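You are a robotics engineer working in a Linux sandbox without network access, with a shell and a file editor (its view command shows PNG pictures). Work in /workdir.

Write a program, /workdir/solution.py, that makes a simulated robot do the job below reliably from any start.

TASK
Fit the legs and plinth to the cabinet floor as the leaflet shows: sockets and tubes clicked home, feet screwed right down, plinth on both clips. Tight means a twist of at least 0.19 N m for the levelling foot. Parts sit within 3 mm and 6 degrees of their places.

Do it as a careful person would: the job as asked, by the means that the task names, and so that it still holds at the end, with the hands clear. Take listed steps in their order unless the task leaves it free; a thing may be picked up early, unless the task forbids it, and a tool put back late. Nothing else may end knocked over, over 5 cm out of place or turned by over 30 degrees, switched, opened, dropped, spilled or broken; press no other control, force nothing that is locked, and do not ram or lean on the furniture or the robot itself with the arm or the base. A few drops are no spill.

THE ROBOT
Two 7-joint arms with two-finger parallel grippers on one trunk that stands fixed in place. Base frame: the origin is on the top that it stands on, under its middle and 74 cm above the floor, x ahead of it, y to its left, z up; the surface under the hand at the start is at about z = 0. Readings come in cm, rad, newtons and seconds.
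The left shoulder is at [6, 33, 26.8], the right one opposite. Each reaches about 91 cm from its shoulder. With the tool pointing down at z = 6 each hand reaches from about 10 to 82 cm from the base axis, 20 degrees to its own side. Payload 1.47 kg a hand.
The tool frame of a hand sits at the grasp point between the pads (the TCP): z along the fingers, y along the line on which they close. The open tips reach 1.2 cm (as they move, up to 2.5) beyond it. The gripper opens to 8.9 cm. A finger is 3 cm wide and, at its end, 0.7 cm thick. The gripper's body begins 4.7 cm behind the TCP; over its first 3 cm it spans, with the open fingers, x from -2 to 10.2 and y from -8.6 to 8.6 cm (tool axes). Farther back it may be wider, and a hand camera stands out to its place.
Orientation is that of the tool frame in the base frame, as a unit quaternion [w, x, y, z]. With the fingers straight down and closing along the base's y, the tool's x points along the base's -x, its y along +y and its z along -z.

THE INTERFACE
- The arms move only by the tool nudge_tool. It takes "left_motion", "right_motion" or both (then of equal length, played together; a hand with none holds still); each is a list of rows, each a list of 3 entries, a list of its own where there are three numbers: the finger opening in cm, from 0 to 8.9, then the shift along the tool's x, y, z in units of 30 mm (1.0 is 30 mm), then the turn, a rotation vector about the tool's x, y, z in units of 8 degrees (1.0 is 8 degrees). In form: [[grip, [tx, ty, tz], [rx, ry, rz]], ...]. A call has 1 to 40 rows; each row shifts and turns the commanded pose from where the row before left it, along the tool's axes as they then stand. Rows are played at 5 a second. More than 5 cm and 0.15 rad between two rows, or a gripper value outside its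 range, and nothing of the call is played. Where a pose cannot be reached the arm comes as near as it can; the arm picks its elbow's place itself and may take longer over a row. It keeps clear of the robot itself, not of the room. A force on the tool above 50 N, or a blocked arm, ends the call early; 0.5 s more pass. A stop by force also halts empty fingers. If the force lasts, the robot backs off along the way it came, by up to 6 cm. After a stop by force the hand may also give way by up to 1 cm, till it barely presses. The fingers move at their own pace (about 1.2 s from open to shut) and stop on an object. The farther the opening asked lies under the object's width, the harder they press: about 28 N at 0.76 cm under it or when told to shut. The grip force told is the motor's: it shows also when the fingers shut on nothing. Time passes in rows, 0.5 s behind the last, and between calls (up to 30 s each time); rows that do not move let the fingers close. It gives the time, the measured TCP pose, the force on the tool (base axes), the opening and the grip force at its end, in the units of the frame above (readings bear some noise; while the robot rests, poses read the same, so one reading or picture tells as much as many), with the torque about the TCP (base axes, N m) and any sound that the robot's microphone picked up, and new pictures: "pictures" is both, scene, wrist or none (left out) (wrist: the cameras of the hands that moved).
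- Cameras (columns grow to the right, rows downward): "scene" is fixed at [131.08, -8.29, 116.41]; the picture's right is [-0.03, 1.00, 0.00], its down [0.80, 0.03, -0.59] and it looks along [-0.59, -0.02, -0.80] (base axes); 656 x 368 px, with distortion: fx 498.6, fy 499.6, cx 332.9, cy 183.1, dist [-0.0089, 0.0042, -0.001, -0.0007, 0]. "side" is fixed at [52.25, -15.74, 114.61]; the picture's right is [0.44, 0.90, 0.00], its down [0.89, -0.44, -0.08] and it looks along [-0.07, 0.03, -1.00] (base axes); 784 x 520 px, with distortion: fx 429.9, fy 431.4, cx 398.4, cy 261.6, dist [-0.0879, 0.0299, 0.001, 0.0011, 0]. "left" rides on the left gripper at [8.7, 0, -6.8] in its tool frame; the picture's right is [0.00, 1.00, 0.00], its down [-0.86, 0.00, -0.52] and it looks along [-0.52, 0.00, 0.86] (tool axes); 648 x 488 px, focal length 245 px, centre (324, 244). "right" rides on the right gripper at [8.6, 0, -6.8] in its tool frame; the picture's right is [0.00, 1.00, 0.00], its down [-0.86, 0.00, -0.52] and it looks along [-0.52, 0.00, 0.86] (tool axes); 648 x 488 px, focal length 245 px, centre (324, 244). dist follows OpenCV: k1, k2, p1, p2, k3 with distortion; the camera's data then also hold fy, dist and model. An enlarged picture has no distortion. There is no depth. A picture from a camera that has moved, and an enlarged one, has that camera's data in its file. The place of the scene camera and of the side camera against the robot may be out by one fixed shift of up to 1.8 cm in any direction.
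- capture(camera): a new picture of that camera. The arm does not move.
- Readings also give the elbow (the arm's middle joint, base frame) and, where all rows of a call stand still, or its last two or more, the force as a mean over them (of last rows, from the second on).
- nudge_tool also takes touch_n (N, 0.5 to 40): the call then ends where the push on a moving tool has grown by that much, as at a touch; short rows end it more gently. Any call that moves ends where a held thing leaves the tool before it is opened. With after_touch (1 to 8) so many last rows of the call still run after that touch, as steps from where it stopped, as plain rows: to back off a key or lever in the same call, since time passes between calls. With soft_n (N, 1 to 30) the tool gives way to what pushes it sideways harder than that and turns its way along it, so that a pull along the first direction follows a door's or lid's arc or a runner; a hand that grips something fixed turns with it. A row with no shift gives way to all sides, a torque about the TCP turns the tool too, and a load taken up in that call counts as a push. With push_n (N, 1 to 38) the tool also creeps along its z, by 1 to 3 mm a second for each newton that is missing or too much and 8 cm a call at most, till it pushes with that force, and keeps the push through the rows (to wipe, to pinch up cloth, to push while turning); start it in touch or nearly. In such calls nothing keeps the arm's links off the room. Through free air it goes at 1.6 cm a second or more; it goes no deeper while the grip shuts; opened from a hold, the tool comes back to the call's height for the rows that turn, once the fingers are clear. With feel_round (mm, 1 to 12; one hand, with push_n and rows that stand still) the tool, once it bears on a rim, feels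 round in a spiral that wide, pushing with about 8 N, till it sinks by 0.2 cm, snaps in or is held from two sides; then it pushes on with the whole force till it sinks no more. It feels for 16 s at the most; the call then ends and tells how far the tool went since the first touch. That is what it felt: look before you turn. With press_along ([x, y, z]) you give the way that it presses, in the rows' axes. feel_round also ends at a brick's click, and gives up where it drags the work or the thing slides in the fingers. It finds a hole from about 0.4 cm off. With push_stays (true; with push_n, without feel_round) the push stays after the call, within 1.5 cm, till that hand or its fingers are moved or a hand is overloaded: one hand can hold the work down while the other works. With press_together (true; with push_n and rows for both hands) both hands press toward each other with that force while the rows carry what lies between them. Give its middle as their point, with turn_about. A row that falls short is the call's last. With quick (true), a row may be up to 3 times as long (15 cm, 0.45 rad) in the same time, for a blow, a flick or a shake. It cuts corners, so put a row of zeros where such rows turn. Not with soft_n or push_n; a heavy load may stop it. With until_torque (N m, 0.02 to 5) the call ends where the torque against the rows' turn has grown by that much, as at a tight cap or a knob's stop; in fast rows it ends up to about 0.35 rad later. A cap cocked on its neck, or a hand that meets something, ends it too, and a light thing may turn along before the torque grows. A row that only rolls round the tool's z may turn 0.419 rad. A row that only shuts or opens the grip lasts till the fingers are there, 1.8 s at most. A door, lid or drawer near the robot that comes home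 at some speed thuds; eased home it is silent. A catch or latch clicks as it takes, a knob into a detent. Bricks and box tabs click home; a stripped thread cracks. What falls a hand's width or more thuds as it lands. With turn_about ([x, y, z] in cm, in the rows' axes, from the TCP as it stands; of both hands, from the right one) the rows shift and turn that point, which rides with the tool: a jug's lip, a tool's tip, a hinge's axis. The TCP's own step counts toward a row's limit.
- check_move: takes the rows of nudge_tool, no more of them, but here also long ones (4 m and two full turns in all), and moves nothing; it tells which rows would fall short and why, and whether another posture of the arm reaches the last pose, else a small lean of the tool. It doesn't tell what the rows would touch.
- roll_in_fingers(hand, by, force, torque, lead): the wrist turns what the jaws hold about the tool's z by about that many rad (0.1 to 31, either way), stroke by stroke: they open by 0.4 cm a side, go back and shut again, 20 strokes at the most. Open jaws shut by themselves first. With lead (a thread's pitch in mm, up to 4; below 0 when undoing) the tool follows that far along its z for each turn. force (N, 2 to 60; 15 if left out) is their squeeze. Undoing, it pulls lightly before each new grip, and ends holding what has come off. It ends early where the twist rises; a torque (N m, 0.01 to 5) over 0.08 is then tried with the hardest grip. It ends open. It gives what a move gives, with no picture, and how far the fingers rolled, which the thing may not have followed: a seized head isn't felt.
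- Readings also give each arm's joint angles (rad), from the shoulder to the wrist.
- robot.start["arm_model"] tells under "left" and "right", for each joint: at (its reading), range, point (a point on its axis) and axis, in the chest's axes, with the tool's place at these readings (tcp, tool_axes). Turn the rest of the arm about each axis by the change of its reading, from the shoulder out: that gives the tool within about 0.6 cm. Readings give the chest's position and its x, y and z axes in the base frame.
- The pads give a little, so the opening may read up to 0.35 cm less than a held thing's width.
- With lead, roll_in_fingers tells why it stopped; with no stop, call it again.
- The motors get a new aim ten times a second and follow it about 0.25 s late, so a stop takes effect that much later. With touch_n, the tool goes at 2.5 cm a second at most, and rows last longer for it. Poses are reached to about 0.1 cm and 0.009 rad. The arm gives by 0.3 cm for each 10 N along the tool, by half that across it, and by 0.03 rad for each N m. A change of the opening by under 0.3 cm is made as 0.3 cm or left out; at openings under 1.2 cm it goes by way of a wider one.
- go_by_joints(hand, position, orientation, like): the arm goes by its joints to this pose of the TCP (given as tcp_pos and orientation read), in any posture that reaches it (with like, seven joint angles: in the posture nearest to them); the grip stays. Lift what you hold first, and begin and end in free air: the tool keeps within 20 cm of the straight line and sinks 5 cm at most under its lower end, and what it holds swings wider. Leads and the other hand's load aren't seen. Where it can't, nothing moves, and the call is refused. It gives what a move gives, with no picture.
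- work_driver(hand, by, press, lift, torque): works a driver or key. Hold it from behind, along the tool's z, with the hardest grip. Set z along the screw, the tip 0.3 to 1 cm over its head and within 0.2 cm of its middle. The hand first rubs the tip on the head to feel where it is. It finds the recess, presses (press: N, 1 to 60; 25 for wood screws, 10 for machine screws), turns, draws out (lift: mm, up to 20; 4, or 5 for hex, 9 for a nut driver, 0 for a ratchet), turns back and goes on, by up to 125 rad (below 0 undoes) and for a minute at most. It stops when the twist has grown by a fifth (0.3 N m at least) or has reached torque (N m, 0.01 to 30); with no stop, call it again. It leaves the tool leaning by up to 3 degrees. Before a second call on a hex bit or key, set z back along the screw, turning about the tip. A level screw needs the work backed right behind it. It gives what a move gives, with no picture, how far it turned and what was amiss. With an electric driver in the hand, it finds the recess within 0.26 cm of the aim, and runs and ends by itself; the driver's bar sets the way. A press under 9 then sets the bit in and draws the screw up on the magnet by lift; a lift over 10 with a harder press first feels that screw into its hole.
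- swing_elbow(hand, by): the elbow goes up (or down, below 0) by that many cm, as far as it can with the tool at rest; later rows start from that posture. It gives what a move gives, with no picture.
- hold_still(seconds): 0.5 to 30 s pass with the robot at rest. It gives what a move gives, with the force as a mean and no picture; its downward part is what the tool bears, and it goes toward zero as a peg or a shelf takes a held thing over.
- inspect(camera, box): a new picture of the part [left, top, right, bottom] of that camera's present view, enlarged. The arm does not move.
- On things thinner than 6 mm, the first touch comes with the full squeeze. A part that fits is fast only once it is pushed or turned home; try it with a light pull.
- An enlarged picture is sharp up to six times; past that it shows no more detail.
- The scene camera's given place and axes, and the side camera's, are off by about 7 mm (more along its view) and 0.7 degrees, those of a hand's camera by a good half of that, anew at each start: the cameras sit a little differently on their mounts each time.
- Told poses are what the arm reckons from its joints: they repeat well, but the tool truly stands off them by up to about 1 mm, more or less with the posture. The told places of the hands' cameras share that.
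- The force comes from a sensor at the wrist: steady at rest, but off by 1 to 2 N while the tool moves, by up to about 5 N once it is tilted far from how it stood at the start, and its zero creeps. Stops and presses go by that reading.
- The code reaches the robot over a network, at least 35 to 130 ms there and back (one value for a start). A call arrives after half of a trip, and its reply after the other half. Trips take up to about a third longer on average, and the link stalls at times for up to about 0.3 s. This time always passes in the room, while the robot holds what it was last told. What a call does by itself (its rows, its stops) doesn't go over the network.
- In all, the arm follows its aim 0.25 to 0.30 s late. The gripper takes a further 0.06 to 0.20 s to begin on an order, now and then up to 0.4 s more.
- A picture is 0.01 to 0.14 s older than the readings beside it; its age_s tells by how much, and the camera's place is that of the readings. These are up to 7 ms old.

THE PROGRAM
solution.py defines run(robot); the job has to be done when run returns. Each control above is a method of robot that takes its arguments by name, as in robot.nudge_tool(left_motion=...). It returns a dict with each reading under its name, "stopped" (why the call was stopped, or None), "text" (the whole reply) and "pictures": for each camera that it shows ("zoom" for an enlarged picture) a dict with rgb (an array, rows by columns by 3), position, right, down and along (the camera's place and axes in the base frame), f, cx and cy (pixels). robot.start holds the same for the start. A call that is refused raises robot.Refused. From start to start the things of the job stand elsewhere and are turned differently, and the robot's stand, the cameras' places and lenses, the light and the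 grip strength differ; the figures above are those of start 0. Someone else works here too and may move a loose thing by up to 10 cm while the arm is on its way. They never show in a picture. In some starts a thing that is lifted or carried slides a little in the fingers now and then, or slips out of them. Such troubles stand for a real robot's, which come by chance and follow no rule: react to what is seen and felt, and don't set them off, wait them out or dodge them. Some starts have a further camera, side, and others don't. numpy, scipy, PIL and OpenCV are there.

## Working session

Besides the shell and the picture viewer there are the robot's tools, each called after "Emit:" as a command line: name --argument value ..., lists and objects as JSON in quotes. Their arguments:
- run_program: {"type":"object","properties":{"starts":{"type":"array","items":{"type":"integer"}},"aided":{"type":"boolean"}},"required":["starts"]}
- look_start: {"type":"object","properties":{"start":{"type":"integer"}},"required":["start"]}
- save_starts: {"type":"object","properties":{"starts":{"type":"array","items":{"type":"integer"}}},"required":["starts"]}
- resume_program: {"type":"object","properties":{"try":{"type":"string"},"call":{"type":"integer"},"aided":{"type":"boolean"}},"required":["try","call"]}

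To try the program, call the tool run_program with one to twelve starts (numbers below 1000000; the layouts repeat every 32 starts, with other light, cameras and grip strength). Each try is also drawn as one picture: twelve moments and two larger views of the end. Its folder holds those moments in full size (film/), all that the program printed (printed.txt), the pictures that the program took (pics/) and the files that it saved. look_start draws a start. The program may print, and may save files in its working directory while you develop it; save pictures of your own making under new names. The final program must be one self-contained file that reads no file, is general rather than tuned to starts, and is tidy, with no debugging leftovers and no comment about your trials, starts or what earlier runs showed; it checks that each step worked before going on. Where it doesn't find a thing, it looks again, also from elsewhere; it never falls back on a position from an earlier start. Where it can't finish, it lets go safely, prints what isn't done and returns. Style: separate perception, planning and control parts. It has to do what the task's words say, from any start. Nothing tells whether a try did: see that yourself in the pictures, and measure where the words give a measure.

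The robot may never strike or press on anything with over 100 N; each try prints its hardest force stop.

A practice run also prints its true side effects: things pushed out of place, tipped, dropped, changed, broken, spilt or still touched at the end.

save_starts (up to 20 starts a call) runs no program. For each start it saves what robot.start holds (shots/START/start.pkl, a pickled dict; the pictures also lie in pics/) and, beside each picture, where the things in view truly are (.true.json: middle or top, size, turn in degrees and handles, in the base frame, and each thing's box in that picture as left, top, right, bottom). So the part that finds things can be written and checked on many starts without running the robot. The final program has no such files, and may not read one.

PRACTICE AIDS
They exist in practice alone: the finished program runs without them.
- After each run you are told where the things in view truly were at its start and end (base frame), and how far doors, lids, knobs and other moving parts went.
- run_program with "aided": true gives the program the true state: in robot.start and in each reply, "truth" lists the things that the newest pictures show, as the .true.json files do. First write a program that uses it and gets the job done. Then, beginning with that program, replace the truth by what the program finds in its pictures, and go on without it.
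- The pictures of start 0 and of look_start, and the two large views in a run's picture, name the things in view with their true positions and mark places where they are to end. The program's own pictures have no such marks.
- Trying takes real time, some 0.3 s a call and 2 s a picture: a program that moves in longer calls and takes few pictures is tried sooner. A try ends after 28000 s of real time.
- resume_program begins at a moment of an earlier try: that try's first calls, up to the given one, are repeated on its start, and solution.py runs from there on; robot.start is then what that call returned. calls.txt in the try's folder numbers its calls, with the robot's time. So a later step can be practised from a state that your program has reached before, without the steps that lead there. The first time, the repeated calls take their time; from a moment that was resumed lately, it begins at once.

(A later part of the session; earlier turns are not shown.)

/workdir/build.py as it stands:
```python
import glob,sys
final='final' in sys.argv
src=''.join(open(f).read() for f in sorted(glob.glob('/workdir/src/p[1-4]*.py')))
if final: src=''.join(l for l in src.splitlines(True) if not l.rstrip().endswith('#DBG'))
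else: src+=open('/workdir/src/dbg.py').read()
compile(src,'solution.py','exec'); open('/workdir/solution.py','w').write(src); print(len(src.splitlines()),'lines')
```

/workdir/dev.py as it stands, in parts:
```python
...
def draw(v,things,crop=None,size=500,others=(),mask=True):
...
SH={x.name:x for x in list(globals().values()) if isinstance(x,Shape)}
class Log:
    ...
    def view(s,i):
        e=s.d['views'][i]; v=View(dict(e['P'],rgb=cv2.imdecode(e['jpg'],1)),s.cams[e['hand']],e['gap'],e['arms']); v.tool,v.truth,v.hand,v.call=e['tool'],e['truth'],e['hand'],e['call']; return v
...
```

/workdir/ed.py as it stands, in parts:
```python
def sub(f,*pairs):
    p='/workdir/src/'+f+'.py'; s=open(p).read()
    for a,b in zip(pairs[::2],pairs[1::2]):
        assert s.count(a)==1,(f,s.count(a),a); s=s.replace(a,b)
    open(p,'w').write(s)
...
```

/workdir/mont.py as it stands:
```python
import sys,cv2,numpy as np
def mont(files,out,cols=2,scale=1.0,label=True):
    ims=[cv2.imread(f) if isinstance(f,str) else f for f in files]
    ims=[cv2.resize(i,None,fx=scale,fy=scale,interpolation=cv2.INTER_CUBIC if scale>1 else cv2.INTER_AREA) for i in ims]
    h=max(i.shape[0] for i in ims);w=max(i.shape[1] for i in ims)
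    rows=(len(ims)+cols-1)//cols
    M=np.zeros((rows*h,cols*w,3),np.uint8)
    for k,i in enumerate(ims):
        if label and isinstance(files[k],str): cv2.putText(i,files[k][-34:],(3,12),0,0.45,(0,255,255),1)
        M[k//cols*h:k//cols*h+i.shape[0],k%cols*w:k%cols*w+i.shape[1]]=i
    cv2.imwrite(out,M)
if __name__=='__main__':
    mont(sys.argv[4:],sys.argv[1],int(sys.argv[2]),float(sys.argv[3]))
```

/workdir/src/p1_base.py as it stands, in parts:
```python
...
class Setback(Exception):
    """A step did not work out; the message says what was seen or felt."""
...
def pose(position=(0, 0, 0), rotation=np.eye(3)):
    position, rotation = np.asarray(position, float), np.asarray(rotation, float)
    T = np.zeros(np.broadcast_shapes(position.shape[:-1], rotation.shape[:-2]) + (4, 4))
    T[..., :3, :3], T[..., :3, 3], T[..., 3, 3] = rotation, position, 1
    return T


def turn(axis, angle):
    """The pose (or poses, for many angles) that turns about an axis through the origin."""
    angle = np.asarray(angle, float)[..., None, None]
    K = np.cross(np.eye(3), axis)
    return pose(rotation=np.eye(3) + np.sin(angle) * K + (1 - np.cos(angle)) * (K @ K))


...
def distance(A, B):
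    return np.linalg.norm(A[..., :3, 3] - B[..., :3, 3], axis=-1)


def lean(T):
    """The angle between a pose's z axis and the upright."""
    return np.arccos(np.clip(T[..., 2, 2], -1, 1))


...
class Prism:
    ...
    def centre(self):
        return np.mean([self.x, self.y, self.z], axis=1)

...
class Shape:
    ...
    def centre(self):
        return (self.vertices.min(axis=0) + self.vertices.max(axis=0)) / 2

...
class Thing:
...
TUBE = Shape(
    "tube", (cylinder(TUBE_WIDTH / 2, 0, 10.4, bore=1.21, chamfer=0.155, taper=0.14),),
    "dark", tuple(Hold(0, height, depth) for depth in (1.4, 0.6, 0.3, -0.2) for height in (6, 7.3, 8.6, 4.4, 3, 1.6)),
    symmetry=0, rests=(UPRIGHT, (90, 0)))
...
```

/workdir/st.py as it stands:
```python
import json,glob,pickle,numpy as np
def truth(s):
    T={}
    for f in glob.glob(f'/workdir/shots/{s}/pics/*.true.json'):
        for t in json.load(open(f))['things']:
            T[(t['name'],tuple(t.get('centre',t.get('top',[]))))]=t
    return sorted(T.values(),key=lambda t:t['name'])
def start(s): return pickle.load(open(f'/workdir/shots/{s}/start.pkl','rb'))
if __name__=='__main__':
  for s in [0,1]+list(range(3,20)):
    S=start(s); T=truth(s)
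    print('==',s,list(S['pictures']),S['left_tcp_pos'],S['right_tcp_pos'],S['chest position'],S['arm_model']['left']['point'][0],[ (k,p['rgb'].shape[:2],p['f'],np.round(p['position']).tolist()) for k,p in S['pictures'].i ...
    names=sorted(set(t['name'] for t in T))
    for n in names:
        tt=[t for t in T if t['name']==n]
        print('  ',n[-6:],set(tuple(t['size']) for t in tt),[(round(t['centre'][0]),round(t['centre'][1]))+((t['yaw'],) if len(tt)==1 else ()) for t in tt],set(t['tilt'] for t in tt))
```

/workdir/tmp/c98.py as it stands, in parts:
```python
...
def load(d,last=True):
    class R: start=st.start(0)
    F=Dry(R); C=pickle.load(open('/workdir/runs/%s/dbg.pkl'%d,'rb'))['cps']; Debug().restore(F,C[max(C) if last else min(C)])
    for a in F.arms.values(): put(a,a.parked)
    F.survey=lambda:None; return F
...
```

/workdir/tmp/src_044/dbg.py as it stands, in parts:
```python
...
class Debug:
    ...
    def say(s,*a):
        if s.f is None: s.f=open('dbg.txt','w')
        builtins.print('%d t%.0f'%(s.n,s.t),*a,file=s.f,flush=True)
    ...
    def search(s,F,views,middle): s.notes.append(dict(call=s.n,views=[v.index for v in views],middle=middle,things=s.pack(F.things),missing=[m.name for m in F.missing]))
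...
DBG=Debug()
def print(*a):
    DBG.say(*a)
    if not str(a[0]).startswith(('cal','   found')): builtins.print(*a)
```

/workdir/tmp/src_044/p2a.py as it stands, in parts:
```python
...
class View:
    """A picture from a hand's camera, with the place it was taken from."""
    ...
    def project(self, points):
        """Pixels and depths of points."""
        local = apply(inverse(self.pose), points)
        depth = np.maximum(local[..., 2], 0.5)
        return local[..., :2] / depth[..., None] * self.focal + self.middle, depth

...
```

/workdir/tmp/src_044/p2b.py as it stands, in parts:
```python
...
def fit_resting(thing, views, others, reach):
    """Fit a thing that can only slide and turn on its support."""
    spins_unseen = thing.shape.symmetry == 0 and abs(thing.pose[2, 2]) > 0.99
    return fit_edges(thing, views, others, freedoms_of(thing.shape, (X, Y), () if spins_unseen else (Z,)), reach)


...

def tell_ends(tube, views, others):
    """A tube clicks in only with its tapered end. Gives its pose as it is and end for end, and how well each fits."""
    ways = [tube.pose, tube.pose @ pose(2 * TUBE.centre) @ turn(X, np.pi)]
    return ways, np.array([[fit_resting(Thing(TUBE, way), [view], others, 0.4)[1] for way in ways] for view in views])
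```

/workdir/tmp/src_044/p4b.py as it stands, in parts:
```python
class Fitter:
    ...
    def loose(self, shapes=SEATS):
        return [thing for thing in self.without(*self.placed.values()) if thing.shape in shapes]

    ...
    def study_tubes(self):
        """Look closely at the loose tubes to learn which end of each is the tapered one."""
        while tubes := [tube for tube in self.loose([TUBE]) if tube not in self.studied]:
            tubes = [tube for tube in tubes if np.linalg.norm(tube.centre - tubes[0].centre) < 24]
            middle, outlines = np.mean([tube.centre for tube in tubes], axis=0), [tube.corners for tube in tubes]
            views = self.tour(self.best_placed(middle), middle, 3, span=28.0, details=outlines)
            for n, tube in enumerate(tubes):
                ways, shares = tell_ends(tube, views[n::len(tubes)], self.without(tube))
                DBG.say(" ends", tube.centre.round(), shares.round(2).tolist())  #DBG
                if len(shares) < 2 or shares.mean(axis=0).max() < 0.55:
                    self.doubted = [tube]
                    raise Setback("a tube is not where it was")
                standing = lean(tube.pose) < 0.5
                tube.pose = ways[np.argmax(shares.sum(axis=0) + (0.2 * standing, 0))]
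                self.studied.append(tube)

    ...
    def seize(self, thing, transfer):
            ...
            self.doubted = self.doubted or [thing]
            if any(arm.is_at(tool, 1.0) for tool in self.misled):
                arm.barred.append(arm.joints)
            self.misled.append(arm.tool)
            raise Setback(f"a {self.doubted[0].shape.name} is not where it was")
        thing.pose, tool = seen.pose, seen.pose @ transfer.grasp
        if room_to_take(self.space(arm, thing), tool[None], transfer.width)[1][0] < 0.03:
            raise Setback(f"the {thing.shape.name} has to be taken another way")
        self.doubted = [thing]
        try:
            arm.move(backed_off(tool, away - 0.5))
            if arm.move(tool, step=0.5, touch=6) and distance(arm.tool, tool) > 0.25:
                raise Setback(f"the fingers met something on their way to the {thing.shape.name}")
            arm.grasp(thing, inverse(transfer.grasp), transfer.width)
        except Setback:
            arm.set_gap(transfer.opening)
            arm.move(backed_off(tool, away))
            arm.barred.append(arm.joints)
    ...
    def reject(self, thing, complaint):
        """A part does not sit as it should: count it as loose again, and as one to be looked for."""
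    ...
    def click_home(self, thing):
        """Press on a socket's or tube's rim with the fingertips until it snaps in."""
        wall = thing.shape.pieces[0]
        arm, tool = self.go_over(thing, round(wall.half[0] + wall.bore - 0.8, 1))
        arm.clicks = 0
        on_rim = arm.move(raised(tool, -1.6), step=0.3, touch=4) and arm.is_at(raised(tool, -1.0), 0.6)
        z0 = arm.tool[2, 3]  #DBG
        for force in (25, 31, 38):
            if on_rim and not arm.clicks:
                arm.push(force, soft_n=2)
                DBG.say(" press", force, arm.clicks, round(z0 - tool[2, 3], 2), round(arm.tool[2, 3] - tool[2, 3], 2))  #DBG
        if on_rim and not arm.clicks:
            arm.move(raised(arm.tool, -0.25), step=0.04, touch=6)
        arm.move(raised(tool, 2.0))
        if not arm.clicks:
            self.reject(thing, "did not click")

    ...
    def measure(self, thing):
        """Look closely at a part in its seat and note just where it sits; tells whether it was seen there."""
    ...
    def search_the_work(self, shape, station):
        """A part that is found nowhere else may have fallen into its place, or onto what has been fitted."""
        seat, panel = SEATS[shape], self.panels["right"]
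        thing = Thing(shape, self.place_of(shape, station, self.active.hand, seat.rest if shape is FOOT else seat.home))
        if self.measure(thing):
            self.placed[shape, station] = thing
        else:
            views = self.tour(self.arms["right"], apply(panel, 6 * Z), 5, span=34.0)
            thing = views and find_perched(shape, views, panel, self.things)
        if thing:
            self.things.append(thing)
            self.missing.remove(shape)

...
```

```bash
cd /workdir && cat src/dbg.py; sed -n 95,200p src/p1_base.py
```

```text
import pickle, os, sys, time, builtins
class Debug:
    def __init__(s): s.n=0; s.views=[]; s.fits=[]; s.t=0; s.truth=None; s.f=None; s.notes=[]; s.tiles=[]
    def say(s,*a):
        if s.f is None: s.f=open('dbg.txt','w')
        builtins.print('%d t%.0f'%(s.n,s.t),*a,file=s.f,flush=True)
    def call(s,arm,control,k,r):
        s.n+=1; s.t=r.get('t',s.t)
        if s.t>2600 and not hasattr(s,'late'): s.late=1; raise DeadEnd('DEBUG time limit')
        if r.get('truth'): s.truth=r['truth']
        if control in('capture','inspect'): return
        ex=[l for l in r['text'].split('\n') if not l.startswith(('left_','right_','left j','right j','t:','chest','stopped','stops so far'))]
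        if ex or (r['stopped'] and not('touch_n' in k and 'as much as was asked' in r['stopped'])): s.say('   >',control,(r['stopped'] or '').split('; the commanded')[0].split('hand): ')[-1][:200],' | '.join(ex)[:300])
        if control=='go_by_joints' and np.abs(arm.joints-k['like']).max()>.35: s.say('   > DEV',np.round(k['like'],2),arm.joints)
    def view(s,v,arm,P):
        v.index=len(s.views); s.views.append(dict(P={k:x for k,x in P.items() if k!='rgb'},jpg=cv2.imencode('.jpg',P['rgb'],[cv2.IMWRITE_JPEG_QUALITY,97,cv2.IMWRITE_JPEG_SAMPLING_FACTOR,cv2.IMWRITE_JPEG_SAMPLING_FACTOR_444])[1],hand=arm.hand,gap=v.gap,arms=v.arms,tool=arm.tool,joints=arm.joints,truth=s.truth,call=s.n)); return v
    def pack(s,T): return [(t.shape.name,t.pose.copy()) for t in T]
    def near(s,t):
        c=[x for x in s.truth or [] if t.shape.name in x['name'].replace('plinth clip','clip') and 'centre' in x]
        if not c: return ''
        x=min(c,key=lambda x:np.linalg.norm(x['centre']-t.centre)); return 'true%s tilt %s'%((x['centre']-t.centre).round(2),x['tilt'])
    def fit(s,tag,v,a,b,share,others,tool=None,quiet=False):
        R=np.eye(3) if tool is None else tool[:3,:3]
        s.fits.append(dict(tag=tag,view=v.index,a=s.pack([a])[0],b=s.pack([b])[0],share=share,others=s.pack(others)))
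        quiet or s.say(' ',tag,'#%d'%(len(s.fits)-1),'%.2f'%share,((b.centre-a.centre)@R).round(2),np.degrees(a.pose[:3,:3]@rotation_between(a.pose,b.pose)@R).round(1),s.near(b))
    def search(s,F,views,middle): s.notes.append(dict(call=s.n,views=[v.index for v in views],middle=middle,things=s.pack(F.things),missing=[m.name for m in F.missing]))
    def world(s,F): s.say('world',len(F.loose()),'missing',[m.name for m in F.missing],'views',len(s.views))
    def state(s,F):
        return dict(things=s.pack(F.things),panels=F.panels,studied=[i for i,t in enumerate(F.things) if t in F.studied],missing=[m.name for m in F.missing],placed={(k[0].name,k[1]):F.things.index(t) for k,t in F.placed.items()},to_do=[(a.name,b) for a,b in F.to_do],cams={h:vars(a.camera) for h,a in F.arms.items()},gaps={h:a.asked_gap for h,a in F.arms.items()})
    def checkpoint(s,F):
        s.say('CHECKPOINT',F.to_do[0][0].name); s.__dict__.setdefault('cps',{})[s.n]=pickle.loads(pickle.dumps(s.state(F)))
    def prepare(s,robot,r):
        if r['t']>5: r['pictures']={h:robot.capture(camera=h)['pictures'][h] for h in HANDS}
    def resume(s,F):
        if F.arms['left'].readings['t']<5: return
        d,n=open('/workdir/tmp/resume.txt').read().split(); st=pickle.load(open('/workdir/runs/%s/dbg.pkl'%d,'rb'))['cps'][int(n)]; s.n=int(n)+2
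        s.restore(F,st); F.survey=lambda:None
        if os.path.exists('/workdir/tmp/hook.py'): exec(open('/workdir/tmp/hook.py').read(),dict(globals(),F=F))
    def restore(s,F,st):
        SH={x.name:x for x in globals().values() if isinstance(x,Shape)}
        F.things=[Thing(SH[a],b) for a,b in st['things']]; F.panels=st['panels']; F.studied=[F.things[i] for i in st.get('studied',[])]; F.missing=[SH[m] for m in st['missing']]
        F.placed={(SH[k[0]],k[1]):F.things[i] for k,i in st['placed'].items()}; F.to_do=[(SH[a],b) for a,b in st['to_do']]
        for h,a in F.arms.items(): vars(a.camera).update(st['cams'][h]); a.asked_gap=st['gaps'][h]
    def maybe_drop(s,arm,q):
        p=float(open('/workdir/tmp/drop.txt').read()); rng=np.random.default_rng(int(s.t*1000))
        if not(arm.load and arm.load.shape in SMALL) or np.abs(q-arm.joints).max()<.15 or rng.random()>p: return
        arm.swing(arm.joints+rng.uniform(.15,.95)*(q-arm.joints)); s.say('SABOTAGE',arm.load.shape.name,arm.load.centre.round(1))
        arm.play([[min(arm.width+2,8.9),STILL,STILL],[min(arm.width+2,8.9),STILL,STILL],[arm.asked_gap,STILL,STILL]])
    def end(s,F):
        import resource; s.say('END',resource.getrusage(0).ru_maxrss//1000,'MB'); pickle.dump(dict(views=s.views,fits=s.fits,notes=s.notes,cps=s.__dict__.get('cps',{}),end=s.state(F)),open('dbg.pkl','wb'))
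DBG=Debug()
def print(*a):
    DBG.say(*a)
    if not str(a[0]).startswith(('cal','   found')): builtins.print(*a)
def grid(xs, ys, zs):
    return np.stack(np.meshgrid(xs, ys, zs), axis=-1).reshape(-1, 3).astype(float)


def spaced(low, high, spacing):
    """The middles of equal steps from low to high, each at most `spacing` long."""
    count = int(abs(high - low) / spacing) + 1
    return low + (np.arange(count) + 0.5) * (high - low) / count


@dataclass(frozen=True)
class Prism:
    """An upright box or, if round, an upright cylinder, perhaps with a bore of the given radius."""
    x: tuple
    y: tuple
    z: tuple
    round: bool = False
    bore: float = 0.0
    chamfer: float = 0.0    # by how much the bore widens at its top
    taper: float = 0.0      # by how much the outside narrows at its bottom

    @cached_property
    def centre(self):
        return np.mean([self.x, self.y, self.z], axis=1)

    @cached_property
    def half(self):
        return np.ptp([self.x, self.y, self.z], axis=1) / 2

    @cached_property
    def vertices(self):
        if self.round:
            return np.vstack([self.rim(self.half[0] / 3, self.narrowing(z))[0] + z * Z for z in self.z])
        return grid(self.x, self.y, self.z)

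    def narrowing(self, z):
        return np.clip(self.z[0] + self.taper - z, 0, self.taper)

    @lru_cache(maxsize=None)
    def rim(self, spacing, inset=0.0):
        """Points round the outline at z = 0, and the outline's direction at each."""
        half = np.maximum(self.half - inset, 0.01) * (1, 1, 0)
        if self.round:
            frames = turn(Z, spaced(0, 2 * np.pi, min(spacing / half[0], 2)))
            points, along = frames[:, :3, 0] * half[0], frames[:, :3, 1]
        else:
            sides = [(step * way + side * half * (1 - way), way) for way in (X, Y) for side in (-1, 1)
                     for step in spaced(-half @ way, half @ way, spacing)]
            points, along = np.swapaxes(sides, 0, 1)
        return points + self.centre * (1, 1, 0), along

    def surface(self, spacing, inset=0.0):
        """Points on the side walls, about `spacing` apart."""
        reach = max(self.half[2] - max(inset, 0), 0)
        heights = self.centre[2] + np.linspace(-reach, reach, int(2 * reach / spacing + 1.7))
        return np.vstack([self.rim(spacing, inset + self.narrowing(z))[0] + z * Z for z in heights])

    def edges(self, eye, spacing):
        """Points on the edges as seen from the eye, hidden ones too, and their directions."""
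        (low, high), wall = self.z, self.half[0] - self.bore
        rims = [(0, low + self.taper), (0, high)] + [(self.taper, low)] * bool(self.taper)
        if self.bore:
            rims += [(wall, low), (wall, high - self.chamfer)] + [(wall - self.chamfer, high)] * bool(self.chamfer)
        lines = [(self.rim(spacing, inset)[0] + z * Z, self.rim(spacing, inset)[1]) for inset, z in rims]
        corners = grid(self.x, self.y, [0])
        if self.round:
            sight = (eye - self.centre) * (1, 1, 0)
            aside = np.arccos(min(self.half[0] / np.linalg.norm(sight), 1))
            corners = self.centre * (1, 1, 0) + apply(turn(Z, [-aside, aside]), unit(sight) * self.half[0])
        upright = (corners[:, None] + np.outer(spaced(low + self.taper, high, spacing), Z)).reshape(-1, 3)
        return [np.vstack(column) for column in zip(*lines, (upright, 0 * upright + Z))]

    def depth(self, points, hollow=False):
        """Signed distance of points from the surface; the bore counts only if `hollow`."""
        x, y, z = np.moveaxis(np.abs(points - self.centre), -1, 0)
        if self.round:
            radius = np.sqrt(x * x + y * y)
            side = radius - self.half[0]
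            if self.taper:
                side += self.narrowing(points[..., 2])
            if hollow and self.bore:
                widening = np.clip(points[..., 2] - self.z[1] + self.chamfer, 0, self.chamfer)
                side = np.maximum(side, self.bore + widening - radius)
        else:
            side = corner_distance(x - self.half[0], y - self.half[1])
        return corner_distance(side, z - self.half[2])


def corner_distance(a, b):
    return np.where((a > 0) & (b > 0), np.sqrt(a * a + b * b), np.maximum(a, b))


def cylinder(radius, low, high, at=(0, 0), **finish):
    return Prism(*((middle - radius, middle + radius) for middle in at), (low, high), True, **finish)


def block(length, width, low, high):
    return Prism((-length / 2, length / 2), (-width / 2, width / 2), (low, high))


@dataclass(frozen=True)
class Hold:
    """A pinch across one piece of a thing, aimed at a point on that piece's axis."""
    piece: int
    height: float           # of the point
    depth: float            # from the point to the fingertips
```

```bash
cd /workdir && cat ed.py && cat show.py | head -40 && grep -n "class View" -A62 src/p2a.py && grep -n "def viewpoints" -A32 src/p3a.py && grep -n "reject(" src/*.py
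```

```text
def sub(f,*pairs):
    p='/workdir/src/'+f+'.py'; s=open(p).read()
    for a,b in zip(pairs[::2],pairs[1::2]):
        assert s.count(a)==1,(f,s.count(a),a); s=s.replace(a,b)
    open(p,'w').write(s)
def between(f,a,b,new):
    p='/workdir/src/'+f+'.py'; s=open(p).read(); assert s.count(a)==1,(f,s.count(a),a); i=s.index(a); j=s.index(b,i+1) if b else len(s)
    open(p,'w').write(s[:i]+new+s[j:])
exec(open('/workdir/dev.py').read())
# show.py cols size run:1,2,f3,v7 ...
ims=[]; size=int(sys.argv[2])
for a in sys.argv[3:]:
    d,l=a.split(':'); L=Log(d)
    for i in l.split(','):
        im=draw(L.view(int(i[1:])),[],mask=False) if i[0]=='v' else L.tile(int(i.lstrip('f')),size,i[0]=='f'); k=size/max(im.shape); ims.append(cv2.resize(im,None,fx=k,fy=k,interpolation=cv2.INTER_AREA))
mont(ims,'/workdir/tmp/m.png',int(sys.argv[1]),1)
15:class View:
16-    """A picture from a hand's camera, with the place it was taken from."""
17-
18-    def __init__(self, picture, camera, gap, arms):
19-        self.rgb, self.focal = picture["rgb"], picture["f"]
20-        self.middle = np.array([picture["cx"], picture["cy"]]) - 0.5
21-        self.told = pose(picture["position"], np.array([picture[k] for k in ("right", "down", "along")]).T)
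22-        self.camera, self.gap, self.arms = camera, gap, arms
23-        self.size = np.array(self.rgb.shape[1::-1])
24-        self.is_wide = self.size[0] > 2 * self.focal
25-
26-    @property
27-    def pose(self):
28-        return self.told @ self.camera.error
29-
30-    def project(self, points):
31-        """Pixels and depths of points."""
32-        local = apply(inverse(self.pose), points)
33-        depth = np.maximum(local[..., 2], 0.5)
34-        return local[..., :2] / depth[..., None] * self.focal + self.middle, depth
35-
36-    def on_level(self, pixels, height):
37-        """The points at the given height that these pixels show."""
38-        T = self.pose
39-        rays = np.c_[(pixels - self.middle) / self.focal, np.ones(len(pixels))] @ T[:3, :3].T
40-        return T[:3, 3] + rays * (height - T[2, 3]) / np.minimum(rays[:, 2:], -1e-3)
41-
42-    def colour_at(self, points):
43-        colours = sample(self.rgb.astype(np.float32), self.project(points)[0][None], np.nan)[0]
44-        return np.nanmedian(colours, axis=0) if np.isfinite(colours).any() else np.full(3, np.nan)
45-
46-    @cached_property
47-    def features(self):
48-        """Brightness, greenness and blueness, the last two freed of shade and colour cast."""
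49-        rgb = cv2.GaussianBlur(np.divide(self.rgb, self.camera.white, dtype=np.float32), (0, 0), 0.7)
50-        red, green, blue = np.moveaxis(np.log(cv2.GaussianBlur(rgb, (0, 0), 0.6) + 0.04), -1, 0)
51-        return np.dstack([rgb.mean(axis=2), green - (red + blue) / 2, blue - red])
52-
53-    @cached_property
54-    def likeness(self):
55-        """For each colour of thing, how much each pixel looks like it, in percent."""
56-        light, green, blue = np.moveaxis(self.features, -1, 0)
57-        thing = ramp(green, 0.14, 0.07)
58-        shades = {"any": 1, "dark": ramp(light, 0.48, 0.38), "white": ramp(light, 0.72, 0.9),
59-                  "grey": ramp(light, 0.25, 0.38) * ramp(blue, -0.12, -0.04)}
60-        shades["dull"] = shades["grey"] * ramp(light / cv2.dilate(light, np.ones((45, 45))), 0.88, 0.8)
61-        return {colour: (100 * thing * shade).astype(np.uint8) for colour, shade in shades.items()}
62-
63-    @cached_property
64-    def open_sight(self):
65-        """1 at the pixels that the robot itself does not cover."""
66-        sight = np.ones(self.rgb.shape[:2], np.float32)
67-        tool = self.told @ inverse(self.camera.told)
68-        for piece in (*finger_pieces(self.gap), PALM):
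69-            corners = piece.vertices + 0.15 * np.sign(piece.vertices - piece.centre)
70-            blank_hull(sight, self.project(apply(tool, corners))[0])
71-        balls = np.vstack([carry(tool, knuckle_balls(self.gap)), self.arms])
72-        pixels, depths = self.project(balls[:, :3])
73-        for pixel, depth, radius in zip(pixels, depths, np.maximum(balls[:, 3], 1)):
74-            if depth > radius:
75-                cv2.circle(sight, tuple(pixel.astype(int).tolist()), int(1.15 * self.focal * radius / depth), 0, -1)
76-        return sight
77-
166:def viewpoints(space, camera, joints, target, count, span=42.0, aside=0, slants=(12, 20, 28)):
167-    """Up to `count` postures from which the camera sees the target from well spread directions.
168-
169-    With `aside`, the camera looks that many degrees to the left and right of the target by turns.
170-    """
171-    choices = np.arange(0, 360, 20), slants, [0, -40, 40, -80, 80, 180], np.unique([-aside, aside])
172-    around, slant, roll, pan = (rad(angles).ravel() for angles in np.meshgrid(*choices))
173-    eyes = (pose(target) @ turn(Z, around) @ turn(Y, slant) @ pose(span * Z) @ turn(Z, roll - np.pi / 2)
174-            @ turn(Y, pan) @ turn(X, np.pi - rad(10)))
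175-    postures, room = space.check(eyes @ inverse(camera), hand_balls(FULL_OPEN))
176-    hidden = np.any([hidden_by(thing, eyes[:, :3, 3], target + Z, 0.6) for thing in space.things], axis=0)
177-    merit = np.where(room > 1.2, -0.05 * np.abs(roll) - 0.6 * hidden, -np.inf)
178-    chosen, sights = [], eyes[:, :3, 3] / span
179-    spread = 0.3 * slant - 0.05 * np.abs(postures - joints).max(axis=1)
180-    while len(chosen) < count and np.isfinite(merit).any():
181-        chosen.append(np.argmax(merit + spread + np.sign(pan) * (-1) ** (len(chosen) // 2)))
182-        merit[chosen[-1]] = -np.inf
183-        spread = np.linalg.norm(sights[:, None] - sights[chosen], axis=2).min(axis=1)
184-    tours = [postures[list(order)] for order in itertools.permutations(chosen)]
185-    return list(min(tours, key=lambda t: np.abs(np.diff(np.vstack([joints, t]), axis=0)).max(axis=1, initial=0).sum()))
186-
187-
188-def nearest_posture(space, joints, tools, hand):
189-    """Of these tool poses, the index and posture of a clear one that takes little movement; or None."""
190-    postures, room = space.check(np.stack([tools, raised(tools, -2.0)]), hand)
191-    wound_up = np.maximum(np.abs(postures[0, :, 6]) - 2.4, 0)
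192-    effort = np.abs(postures[0] - joints).sum(axis=1) - 4 * room[0] + 10 * wound_up
193-    effort[(room[0] < 0.1) | (room[1] <= -PLENTY)] = np.inf
194-    return (effort.argmin(), postures[0, effort.argmin()]) if np.isfinite(effort).any() else None
src/p4b.py:511:    def reject(self, thing, complaint):
src/p4b.py:535:            self.reject(thing, "did not click")
src/p4b.py:552:                self.reject(foot, "is not on its tube")
src/p4b.py:595:                self.reject(clip, "is not on its tube")
src/p4b.py:629:            self.reject(thing, "is not in its place")
src/p4b.py:635:            self.reject(plinth, "is not in its place")
src/p4b.py:642:            self.reject(plinth, "is not on both pins")
```

```bash
cd /workdir && python3 - <<'E'
from ed import *
sub('p4b','''    def reject(self, thing, complaint):
        """A part does not sit as it should: count it as loose again, and as one to be looked for."""''','''    def reject(self, thing, complaint, lost=True):
        """A part does not sit as it should: count it as loose again and, if lost, as one to be looked for."""''',
'''        self.doubted = [thing]
        raise Setback(f"the {thing.shape.name} {complaint}")''','''        self.doubted = [thing] if lost else []
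        raise Setback(f"the {thing.shape.name} {complaint}")''',
'''        if not arm.clicks:
            self.reject(thing, "did not click")''','''        if on_rim and not arm.clicks and thing.shape is TUBE:
            thing.pose = end_for_end(thing)
            self.reject(thing, "does not click this way up", lost=False)
        if not arm.clicks:
            self.reject(thing, "did not click")''',
'''        if self.measure(thing):
            self.placed[shape, station] = thing
        else:''','''        if all(distance(part.pose @ pose(shape.centre), pose(thing.centre)) > 1 for part in self.loose([shape])) \\
                and self.measure(thing):
            self.placed[shape, station] = thing
        else:''')
sub('p4b','''        if all(distance(part.pose @ pose(shape.centre), pose(thing.centre)) > 1 for part in self.loose([shape])) \\
                and self.measure(thing):
''','''        known = any(np.linalg.norm(part.centre - thing.centre) < 1 for part in self.loose([shape]))
        if not known and self.measure(thing):
''',
'''                DBG.say(" ends", tube.centre.round(), shares.round(2).tolist())  #DBG
''','''                DBG.say(" ends", tube.centre.round(), shares.round(2).tolist())  #DBG
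''')
sub('p2b','''def tell_ends(tube, views, others):''','''def end_for_end(tube):
    return tube.pose @ pose(2 * TUBE.centre) @ turn(X, np.pi)


def tell_ends(tube, views, others):''','''tube.pose, tube.pose @ pose(2 * TUBE.centre) @ turn(X, np.pi)]''','''tube.pose, end_for_end(tube)]''')
E
python3 build.py; cat tmp/drop.txt; ls tmp/hook.py; cat dev.py | head -60
```

```text
2294 lines
0
import pickle,sys,time,glob,json,numpy as np,cv2
sys.path.insert(0,"/workdir")
from mont import mont
import st
for f in sorted(glob.glob('/workdir/src/p[1-4]*.py')): exec(compile(open(f).read(),f,'exec'))
np.set_printoptions(precision=2,suppress=True,linewidth=170)
def toolof(r,h): return pose(r[h+'_tcp_pos'],Rotation.from_quat(np.roll(r[h+'_orientation'],-1)).as_matrix())
def campose(P): return pose(P['position'],np.array([P['right'],P['down'],P['along']]).T)
def survey_log(s):
    S=st.start(s); K={h:Kinematics(S['arm_model'][h],np.array(S['chest position'])) for h in HANDS}
    cams={h:Camera(inverse(toolof(S,h))@campose(S['pictures'][h])) for h in HANDS}
    V=[]
    for h,tag,P,r in pickle.load(open(f'/workdir/runs/008_start{s}/log.pkl','rb')):
        o=HANDS[1-HANDS.index(h)]
        arms=np.vstack([*K[o].balls(r[o+'_joint angles']),carry(toolof(r,o),hand_balls(8.9)),K[h].balls(r[h+'_joint angles'])[0]])
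        v=View(P,cams[h],r[h+'_finger_gap'],arms); v.hand,v.tag,v.r=h,tag,r; V.append(v)
    return cams,V,K
def calibrated(s):
    cams,V,K=survey_log(s); P={}
    for h in HANDS: P[h]=calibrate(cams[h],[v for v in V if v.hand==h],rad(135))
    return cams,V,K,P
NAMES={'leg socket':SOCKET,'leg tube':TUBE,'plinth clip':CLIP,'levelling foot':FOOT,'plinth board':PLINTH,'cabinet floor panel':PANEL}
def oldview(f,h):
    P,last,tr=pickle.load(open('/workdir/runs/'+f+'.pkl','rb')); P['rgb']=cv2.imread('/workdir/runs/'+f+'.png')[:,:,::-1].copy()
    c=np.load('/workdir/tmp/cal0_%s.npy'%h[0]); cam=Camera(inverse(toolof(last,h))@campose(P),pose(c[:3],Rotation.from_rotvec(c[3:6]).as_matrix()),np.array([205,208,215.]))
    v=View(P,cam,last[h+'_finger_gap'],np.zeros((0,4))); v.truth,v.r=tr,last; return v
def draw(v,things,crop=None,size=500,others=(),mask=True):
    im=v.rgb[:,:,::-1].copy(); im=255*(im/255)**.7
    if mask: im[...,2]+=40*(1-v.open_sight)
    o,k=np.zeros(2),1.
    if crop is not None:
        uv=v.project(apply(crop.pose,crop.shape.vertices))[0]; c=(uv.min(0)+uv.max(0))/2; w=np.ptp(uv,axis=0).max()*1.3; k=size/w; o=c-w/2
        im=cv2.warpAffine(im,np.array([[k,0,-k*o[0]],[0,k,-k*o[1]]]),(size,size),flags=cv2.INTER_CUBIC)
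    im=np.clip(im,0,255).astype(np.uint8)
    for t in things:
        p=visible_edges(t,v,[x for x in others if x is not t])[0]
        if len(p):
            for u in (v.project(p)[0]-o)*k: cv2.circle(im,tuple(np.round(u*16).astype(int).tolist()),16 if crop is not None else 0,(0,255,255),-1,cv2.LINE_AA if crop is not None else 8,4)
    return im
def true_thing(t):
    sh=NAMES[t['name']]; c=t['centre']
    if sh is TUBE and t['tilt']>45: return Thing(sh,pose([c[0],c[1],0])@turn(Z,rad(t['yaw']+90))@sh.lying((90,0)))
    return Thing(sh,pose([c[0],c[1],t['foot_top_z'][0]])@turn(Z,rad(t['yaw']))@sh.lying((0,0)))
def truths(T): return [true_thing(t) for t in T if t['name'] in NAMES]
def centred(v,T,sh): return min([t for t in T if t.shape is sh],key=lambda t:np.linalg.norm(v.project(t.centre)[0]-v.size/2))
import io,contextlib,re
def run_truth(d):
    return None
SH={x.name:x for x in list(globals().values()) if isinstance(x,Shape)}
class Log:
    def __init__(s,d):
        s.d=pickle.load(open(glob.glob(f'/workdir/runs/{d}/dbg.pkl')[0],'rb')); s.cams={h:Camera(**{k:c[k] for k in('told','error','white')}) for h,c in s.d['end']['cams'].items()}; s.fits=s.d['fits']; s.name=d
    def view(s,i):
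        e=s.d['views'][i]; v=View(dict(e['P'],rgb=cv2.imdecode(e['jpg'],1)),s.cams[e['hand']],e['gap'],e['arms']); v.tool,v.truth,v.hand,v.call=e['tool'],e['truth'],e['hand'],e['call']; return v
    def fit(s,i):
        f=s.fits[i]; U=lambda p:Thing(SH[p[0]],p[1]); return s.view(f['view']),U(f['a']),U(f['b']),[U(o) for o in f['others']]
    def tile(s,i,size=400,full=False):
        v,a,b,O=s.fit(i); im=draw(v,[b],None if full else b,size,[o for o in O if o.shape in SEATS]); cv2.putText(im,'%s #%d %s %.2f'%(s.name[-7:],i,s.fits[i]['tag'],s.fits[i]['share']),(3,14),0,.5,(0,0,255),1); return imls: cannot access 'tmp/hook.py': No such file or directory
```

Emit:
run_program --starts '[297]'

```text
start 297: the program ran to its end; ended at 1303 s after 691 calls; force stops 0; side effects: none; picture: runs/045_start297/film.png
truly, at the start (base frame, cm): plinth clip middle [39.4, 21.0, 1.9], turned -166.0 degrees; plinth clip middle [36.3, 33.6, 1.9], turned -172.0 degrees; plinth board middle [76.3, -33.2, 7.5], turned 45.0 degrees; leg socket middle [28.8, 16.3, 2.1], turned -76.0 degrees; leg tube middle [75.8, -9.5, 1.5], turned 43.0 degrees; levelling foot middle [61.3, -20.7, 2.5], turned -173.0 degrees; leg socket middle [26.0, 27.5, 2.1], turned 113.0 degrees; leg tube middle [83.0, -15.8, 1.5], turned 45.0 degrees; levelling foot middle [57.0, -40.8, 2.5], turned -100.0 degrees; leg socket middle [21.6, -8.3, 2.1], turned -78.0 degrees; leg tube middle [69.5, -13.8, 1.5], turned -31.0 degrees; levelling foot middle [42.8, -32.0, 2.5], turned 147.0 degrees; leg socket middle [16.6, 21.7, 2.1], turned -64.0 degrees; leg tube middle [75.2, -21.7, 5.2], turned 151.0 degrees; levelling foot middle [69.4, -26.7, 2.5], turned 172.0 degrees; cabinet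 floor panel middle [47.5, -4.1, 0.9], turned 135.0 degrees
truly, at the end (base frame, cm): plinth clip middle [49.3, -16.4, 7.0], turned 134.0 degrees; plinth clip middle [35.3, -2.2, 6.9], turned 134.0 degrees; plinth board middle [39.5, -12.0, 8.9], turned 135.0 degrees; leg socket middle [61.0, -4.9, 3.0], turned -135.0 degrees; leg tube middle [50.4, -15.4, 7.6], turned -97.0 degrees; levelling foot middle [46.9, 9.3, 13.9], turned -166.0 degrees; leg socket middle [36.3, -1.2, 3.0], turned 45.0 degrees; leg tube middle [61.0, -4.9, 7.6], turned 112.0 degrees; levelling foot middle [50.4, -15.4, 13.9], turned -89.0 degrees; leg socket middle [50.4, -15.4, 3.0], turned -136.0 degrees; leg tube middle [46.9, 9.3, 7.6], turned -32.0 degrees; levelling foot middle [36.3, -1.2, 13.9], turned 159.0 degrees; leg socket middle [46.9, 9.3, 3.0], turned -45.0 degrees; leg tube middle [36.3, -1.2, 7.6], turned 162.0 degrees; levelling foot middle [61.0, -4.9, 13.9], turned 178.0 degrees; cabinet leaflet middle [38.2, -51.8, 13.3], turned 135.0 degrees
Trying again: a tube is not where it was.
```

```bash
cd /workdir && grep -n -E " ends |Trying|take tube|CHECKPOINT tube" runs/045_start297/dbg.txt | cut -c1-170; nproc; cat > tmp/mkends.py <<'E'
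exec(open('/workdir/dev.py').read())
import os
from multiprocessing import Pool
def one(d):
    out=[]
    lines=[l for l in open(f'/workdir/runs/{d}/dbg.txt') if ' ends ' in l and '[[' in l]
    if not lines or not os.path.exists(f'/workdir/runs/{d}/dbg.pkl'): return out
    try: L=Log(d)
    except Exception as e: return out
    cps=L.d['cps']
    for l in lines:
        n=int(l.split()[0]); c=np.array([float(x) for x in re.search(r'ends \[(.*?)\]',l).group(1).split()]); s=np.array(eval(re.search(r'(\[\[.*\]\])',l).group(1)))
        if len(s)<2 or s.mean(0).max()<.55: continue
        ks=[k for k in cps if k<=n]
        if not ks: continue
        T=[Thing(SH[a],b) for a,b in cps[max(ks)]['things'] if a in SH]
        t=[t for t in T if t.shape is TUBE and np.all(t.centre.round()==c)]
        if not t: continue
        t=t[0]; I=[]
        for i,e in enumerate(L.d['views']):
            if max(n-22,max(ks))<e['call']<=n and e['P']['f']>300:
                v=L.view(i); uv=v.project(t.corners)[0]; off=np.linalg.norm((uv.min(0)+uv.max(0))/2-v.size/2)/v.size.max()
                I.append((tuple(e['tool'][:3,3].round()),off,i))
        best={}
        for k,off,i in I:
            if off<.12 and (k not in best or off<best[k][0]): best[k]=(off,i)
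        I=sorted(i for _,i in best.values())[-len(s):]
        if len(I)!=len(s): continue
        standing=lean(t.pose)<.5
        out.append(dict(run=d,n=n,pose=t.pose,others=[(o.shape.name,o.pose) for o in T if o is not t],views=[{k:x for k,x in L.d['views'][i].items() if k!='truth'} for i in I],cams=L.d['end']['cams'],shares=s,label=int(np.argmax(s.sum(0)+(.2*standing,0)))))
    return out
if __name__=='__main__':
    D=[f.split('/')[-2] for f in sorted(glob.glob('/workdir/runs/0[2-4]*/dbg.txt'))]
    with Pool(3) as p: R=sum(p.map(one,D,1),[])
    pickle.dump(R,open('/workdir/tmp/ends.pkl','wb')); print(len(R))
E
time python3 tmp/mkends.py; ls -la tmp/ends.pkl
```

```text
64:148 t224 CHECKPOINT tube
65:165 t238  ends [ 70. -14.   2.] [[0.79, 0.91], [0.77, 0.92], [0.79, 0.93]]
66:165 t238  ends [ 83. -16.   2.] [[0.75, 0.93], [0.81, 0.93], [0.96, 0.94]]
67:165 t238  ends [ 76. -10.   2.] [[0.81, 0.84], [0.84, 0.78], [0.98, 0.88]]
68:165 t238  ends [ 75. -22.   5.] [[0.84, 0.54], [0.81, 0.74], [0.65, 0.52]]
69:165 t238 take tube [ 75.3 -21.8   5.2] right (Hold(piece=0, height=6, depth=1.4, aside=0.0, pitches=(-180, 180)), '1.00 1.50') [0. 0.]
83:192 t285 CHECKPOINT tube
84:192 t285 take tube [ 69.6 -13.7   1.5] right (Hold(piece=0, height=7.3, depth=0.6, aside=0.0, pitches=(-180, 180)), '1.00 1.50') [30. 60.]
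96:219 t325 CHECKPOINT tube
97:219 t325 take tube [75.9 -9.6  1.5] right (Hold(piece=0, height=6, depth=0.6, aside=0.0, pitches=(-180, 180)), '1.00 1.50') [30. 60.]
109:242 t378 CHECKPOINT tube
110:242 t378 take tube [ 83.1 -15.9   1.5] right (Hold(piece=0, height=1.6, depth=0.3, aside=0.0, pitches=(-180, 180)), '1.00 1.50') [20.  0.]
112:245 t385 Trying again: a tube is not where it was.
114:262 t412  ends [ 74. -13.   2.] [[0.93, 0.71], [0.92, 0.85], [0.75, 0.7]]
115:262 t412 take tube [ 74.2 -13.5   1.5] right (Hold(piece=0, height=1.6, depth=0.3, aside=0.0, pitches=(-180, 180)), '1.00 1.50') [0. 0.]
120:277 t438 take tube [ 29.3 -18.2   1.4] left (Hold(piece=0, height=6, depth=0.3, aside=0.0, pitches=(-180, 180)), '0.97 1.50') [37. 52.]
2
485
-rw-r--r-- 1 agent agent 155174877 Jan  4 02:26 tmp/ends.pkl
real	0m7.051s
user	0m11.254s
sys	0m1.744s
```

```bash
cd /workdir && cat runs/044_start297/pics/180_zoom.json; cat > tmp/e297.py <<'E'
exec(open('/workdir/dev.py').read())
L=Log('045_start297'); T=[Thing(SH[a],b) for a,b in L.d['cps'][148]['things']]
def V(n):
    J=json.load(open(f'/workdir/runs/044_start297/pics/{n}_zoom.json')); J['rgb']=cv2.imread(f'/workdir/runs/044_start297/pics/{n}_zoom.png')[:,:,::-1].copy()
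    return View(J,L.cams['right'],8.9,np.zeros((0,4)))
tubes=[t for t in T if t.shape is TUBE]
for k,t in enumerate(tubes):
    vs=[V(n+k) for n in(179,184,190)]
    print(t.centre.round(1),t.pose[:3,2],tell_ends(t,vs,[o for o in T if o is not t])[1].round(2).tolist())
E
python3 tmp/e297.py
```

```text
{"position": [69.47, -3.91, 27.17], "right": [0.9478, -0.1105, 0.2988], "down": [-0.2557, -0.8234, 0.5066], "along": [0.1902, -0.5566, -0.8087], "f": 893.2, "cx": 121.9, "cy": 444.3, "age_s": 0.076}[ 69.6 -13.7   1.5] [ 0.85 -0.52  0.  ] [[0.85, 0.92], [0.76, 0.91], [0.85, 0.88]]
[ 83.1 -15.9   1.5] [-0.7  -0.72  0.  ] [[0.84, 0.98], [0.86, 0.95], [0.93, 0.93]]
[75.9 -9.6  1.5] [-0.73 -0.68  0.  ] [[0.85, 0.83], [0.84, 0.81], [0.97, 0.88]]
[ 75.3 -21.8   5.2] [0. 0. 1.] [[0.84, 0.59], [0.81, 0.78], [0.7, 0.57]]
```

```bash
cd /workdir && cat >> tmp/e297.py <<'E'
t=tubes[1]; O=[o for o in T if o is not t]; ims=[]
for w in(None,t.pose,end_for_end(t)):
  for n in(179,184,190):
    v=V(n+1); s,sh=fit_resting(Thing(TUBE,t.pose if w is None else w),[v],O,.4); im=draw(v,[] if w is None else [s],t,640,O,mask=False); cv2.putText(im,'%.2f'%sh,(3,20),0,.6,(0,0,255),2); ims.append(im)
mont(ims,'/workdir/tmp/m.png',3,1)
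E
python3 tmp/e297.py >/dev/null
```

```text
(no output)
```

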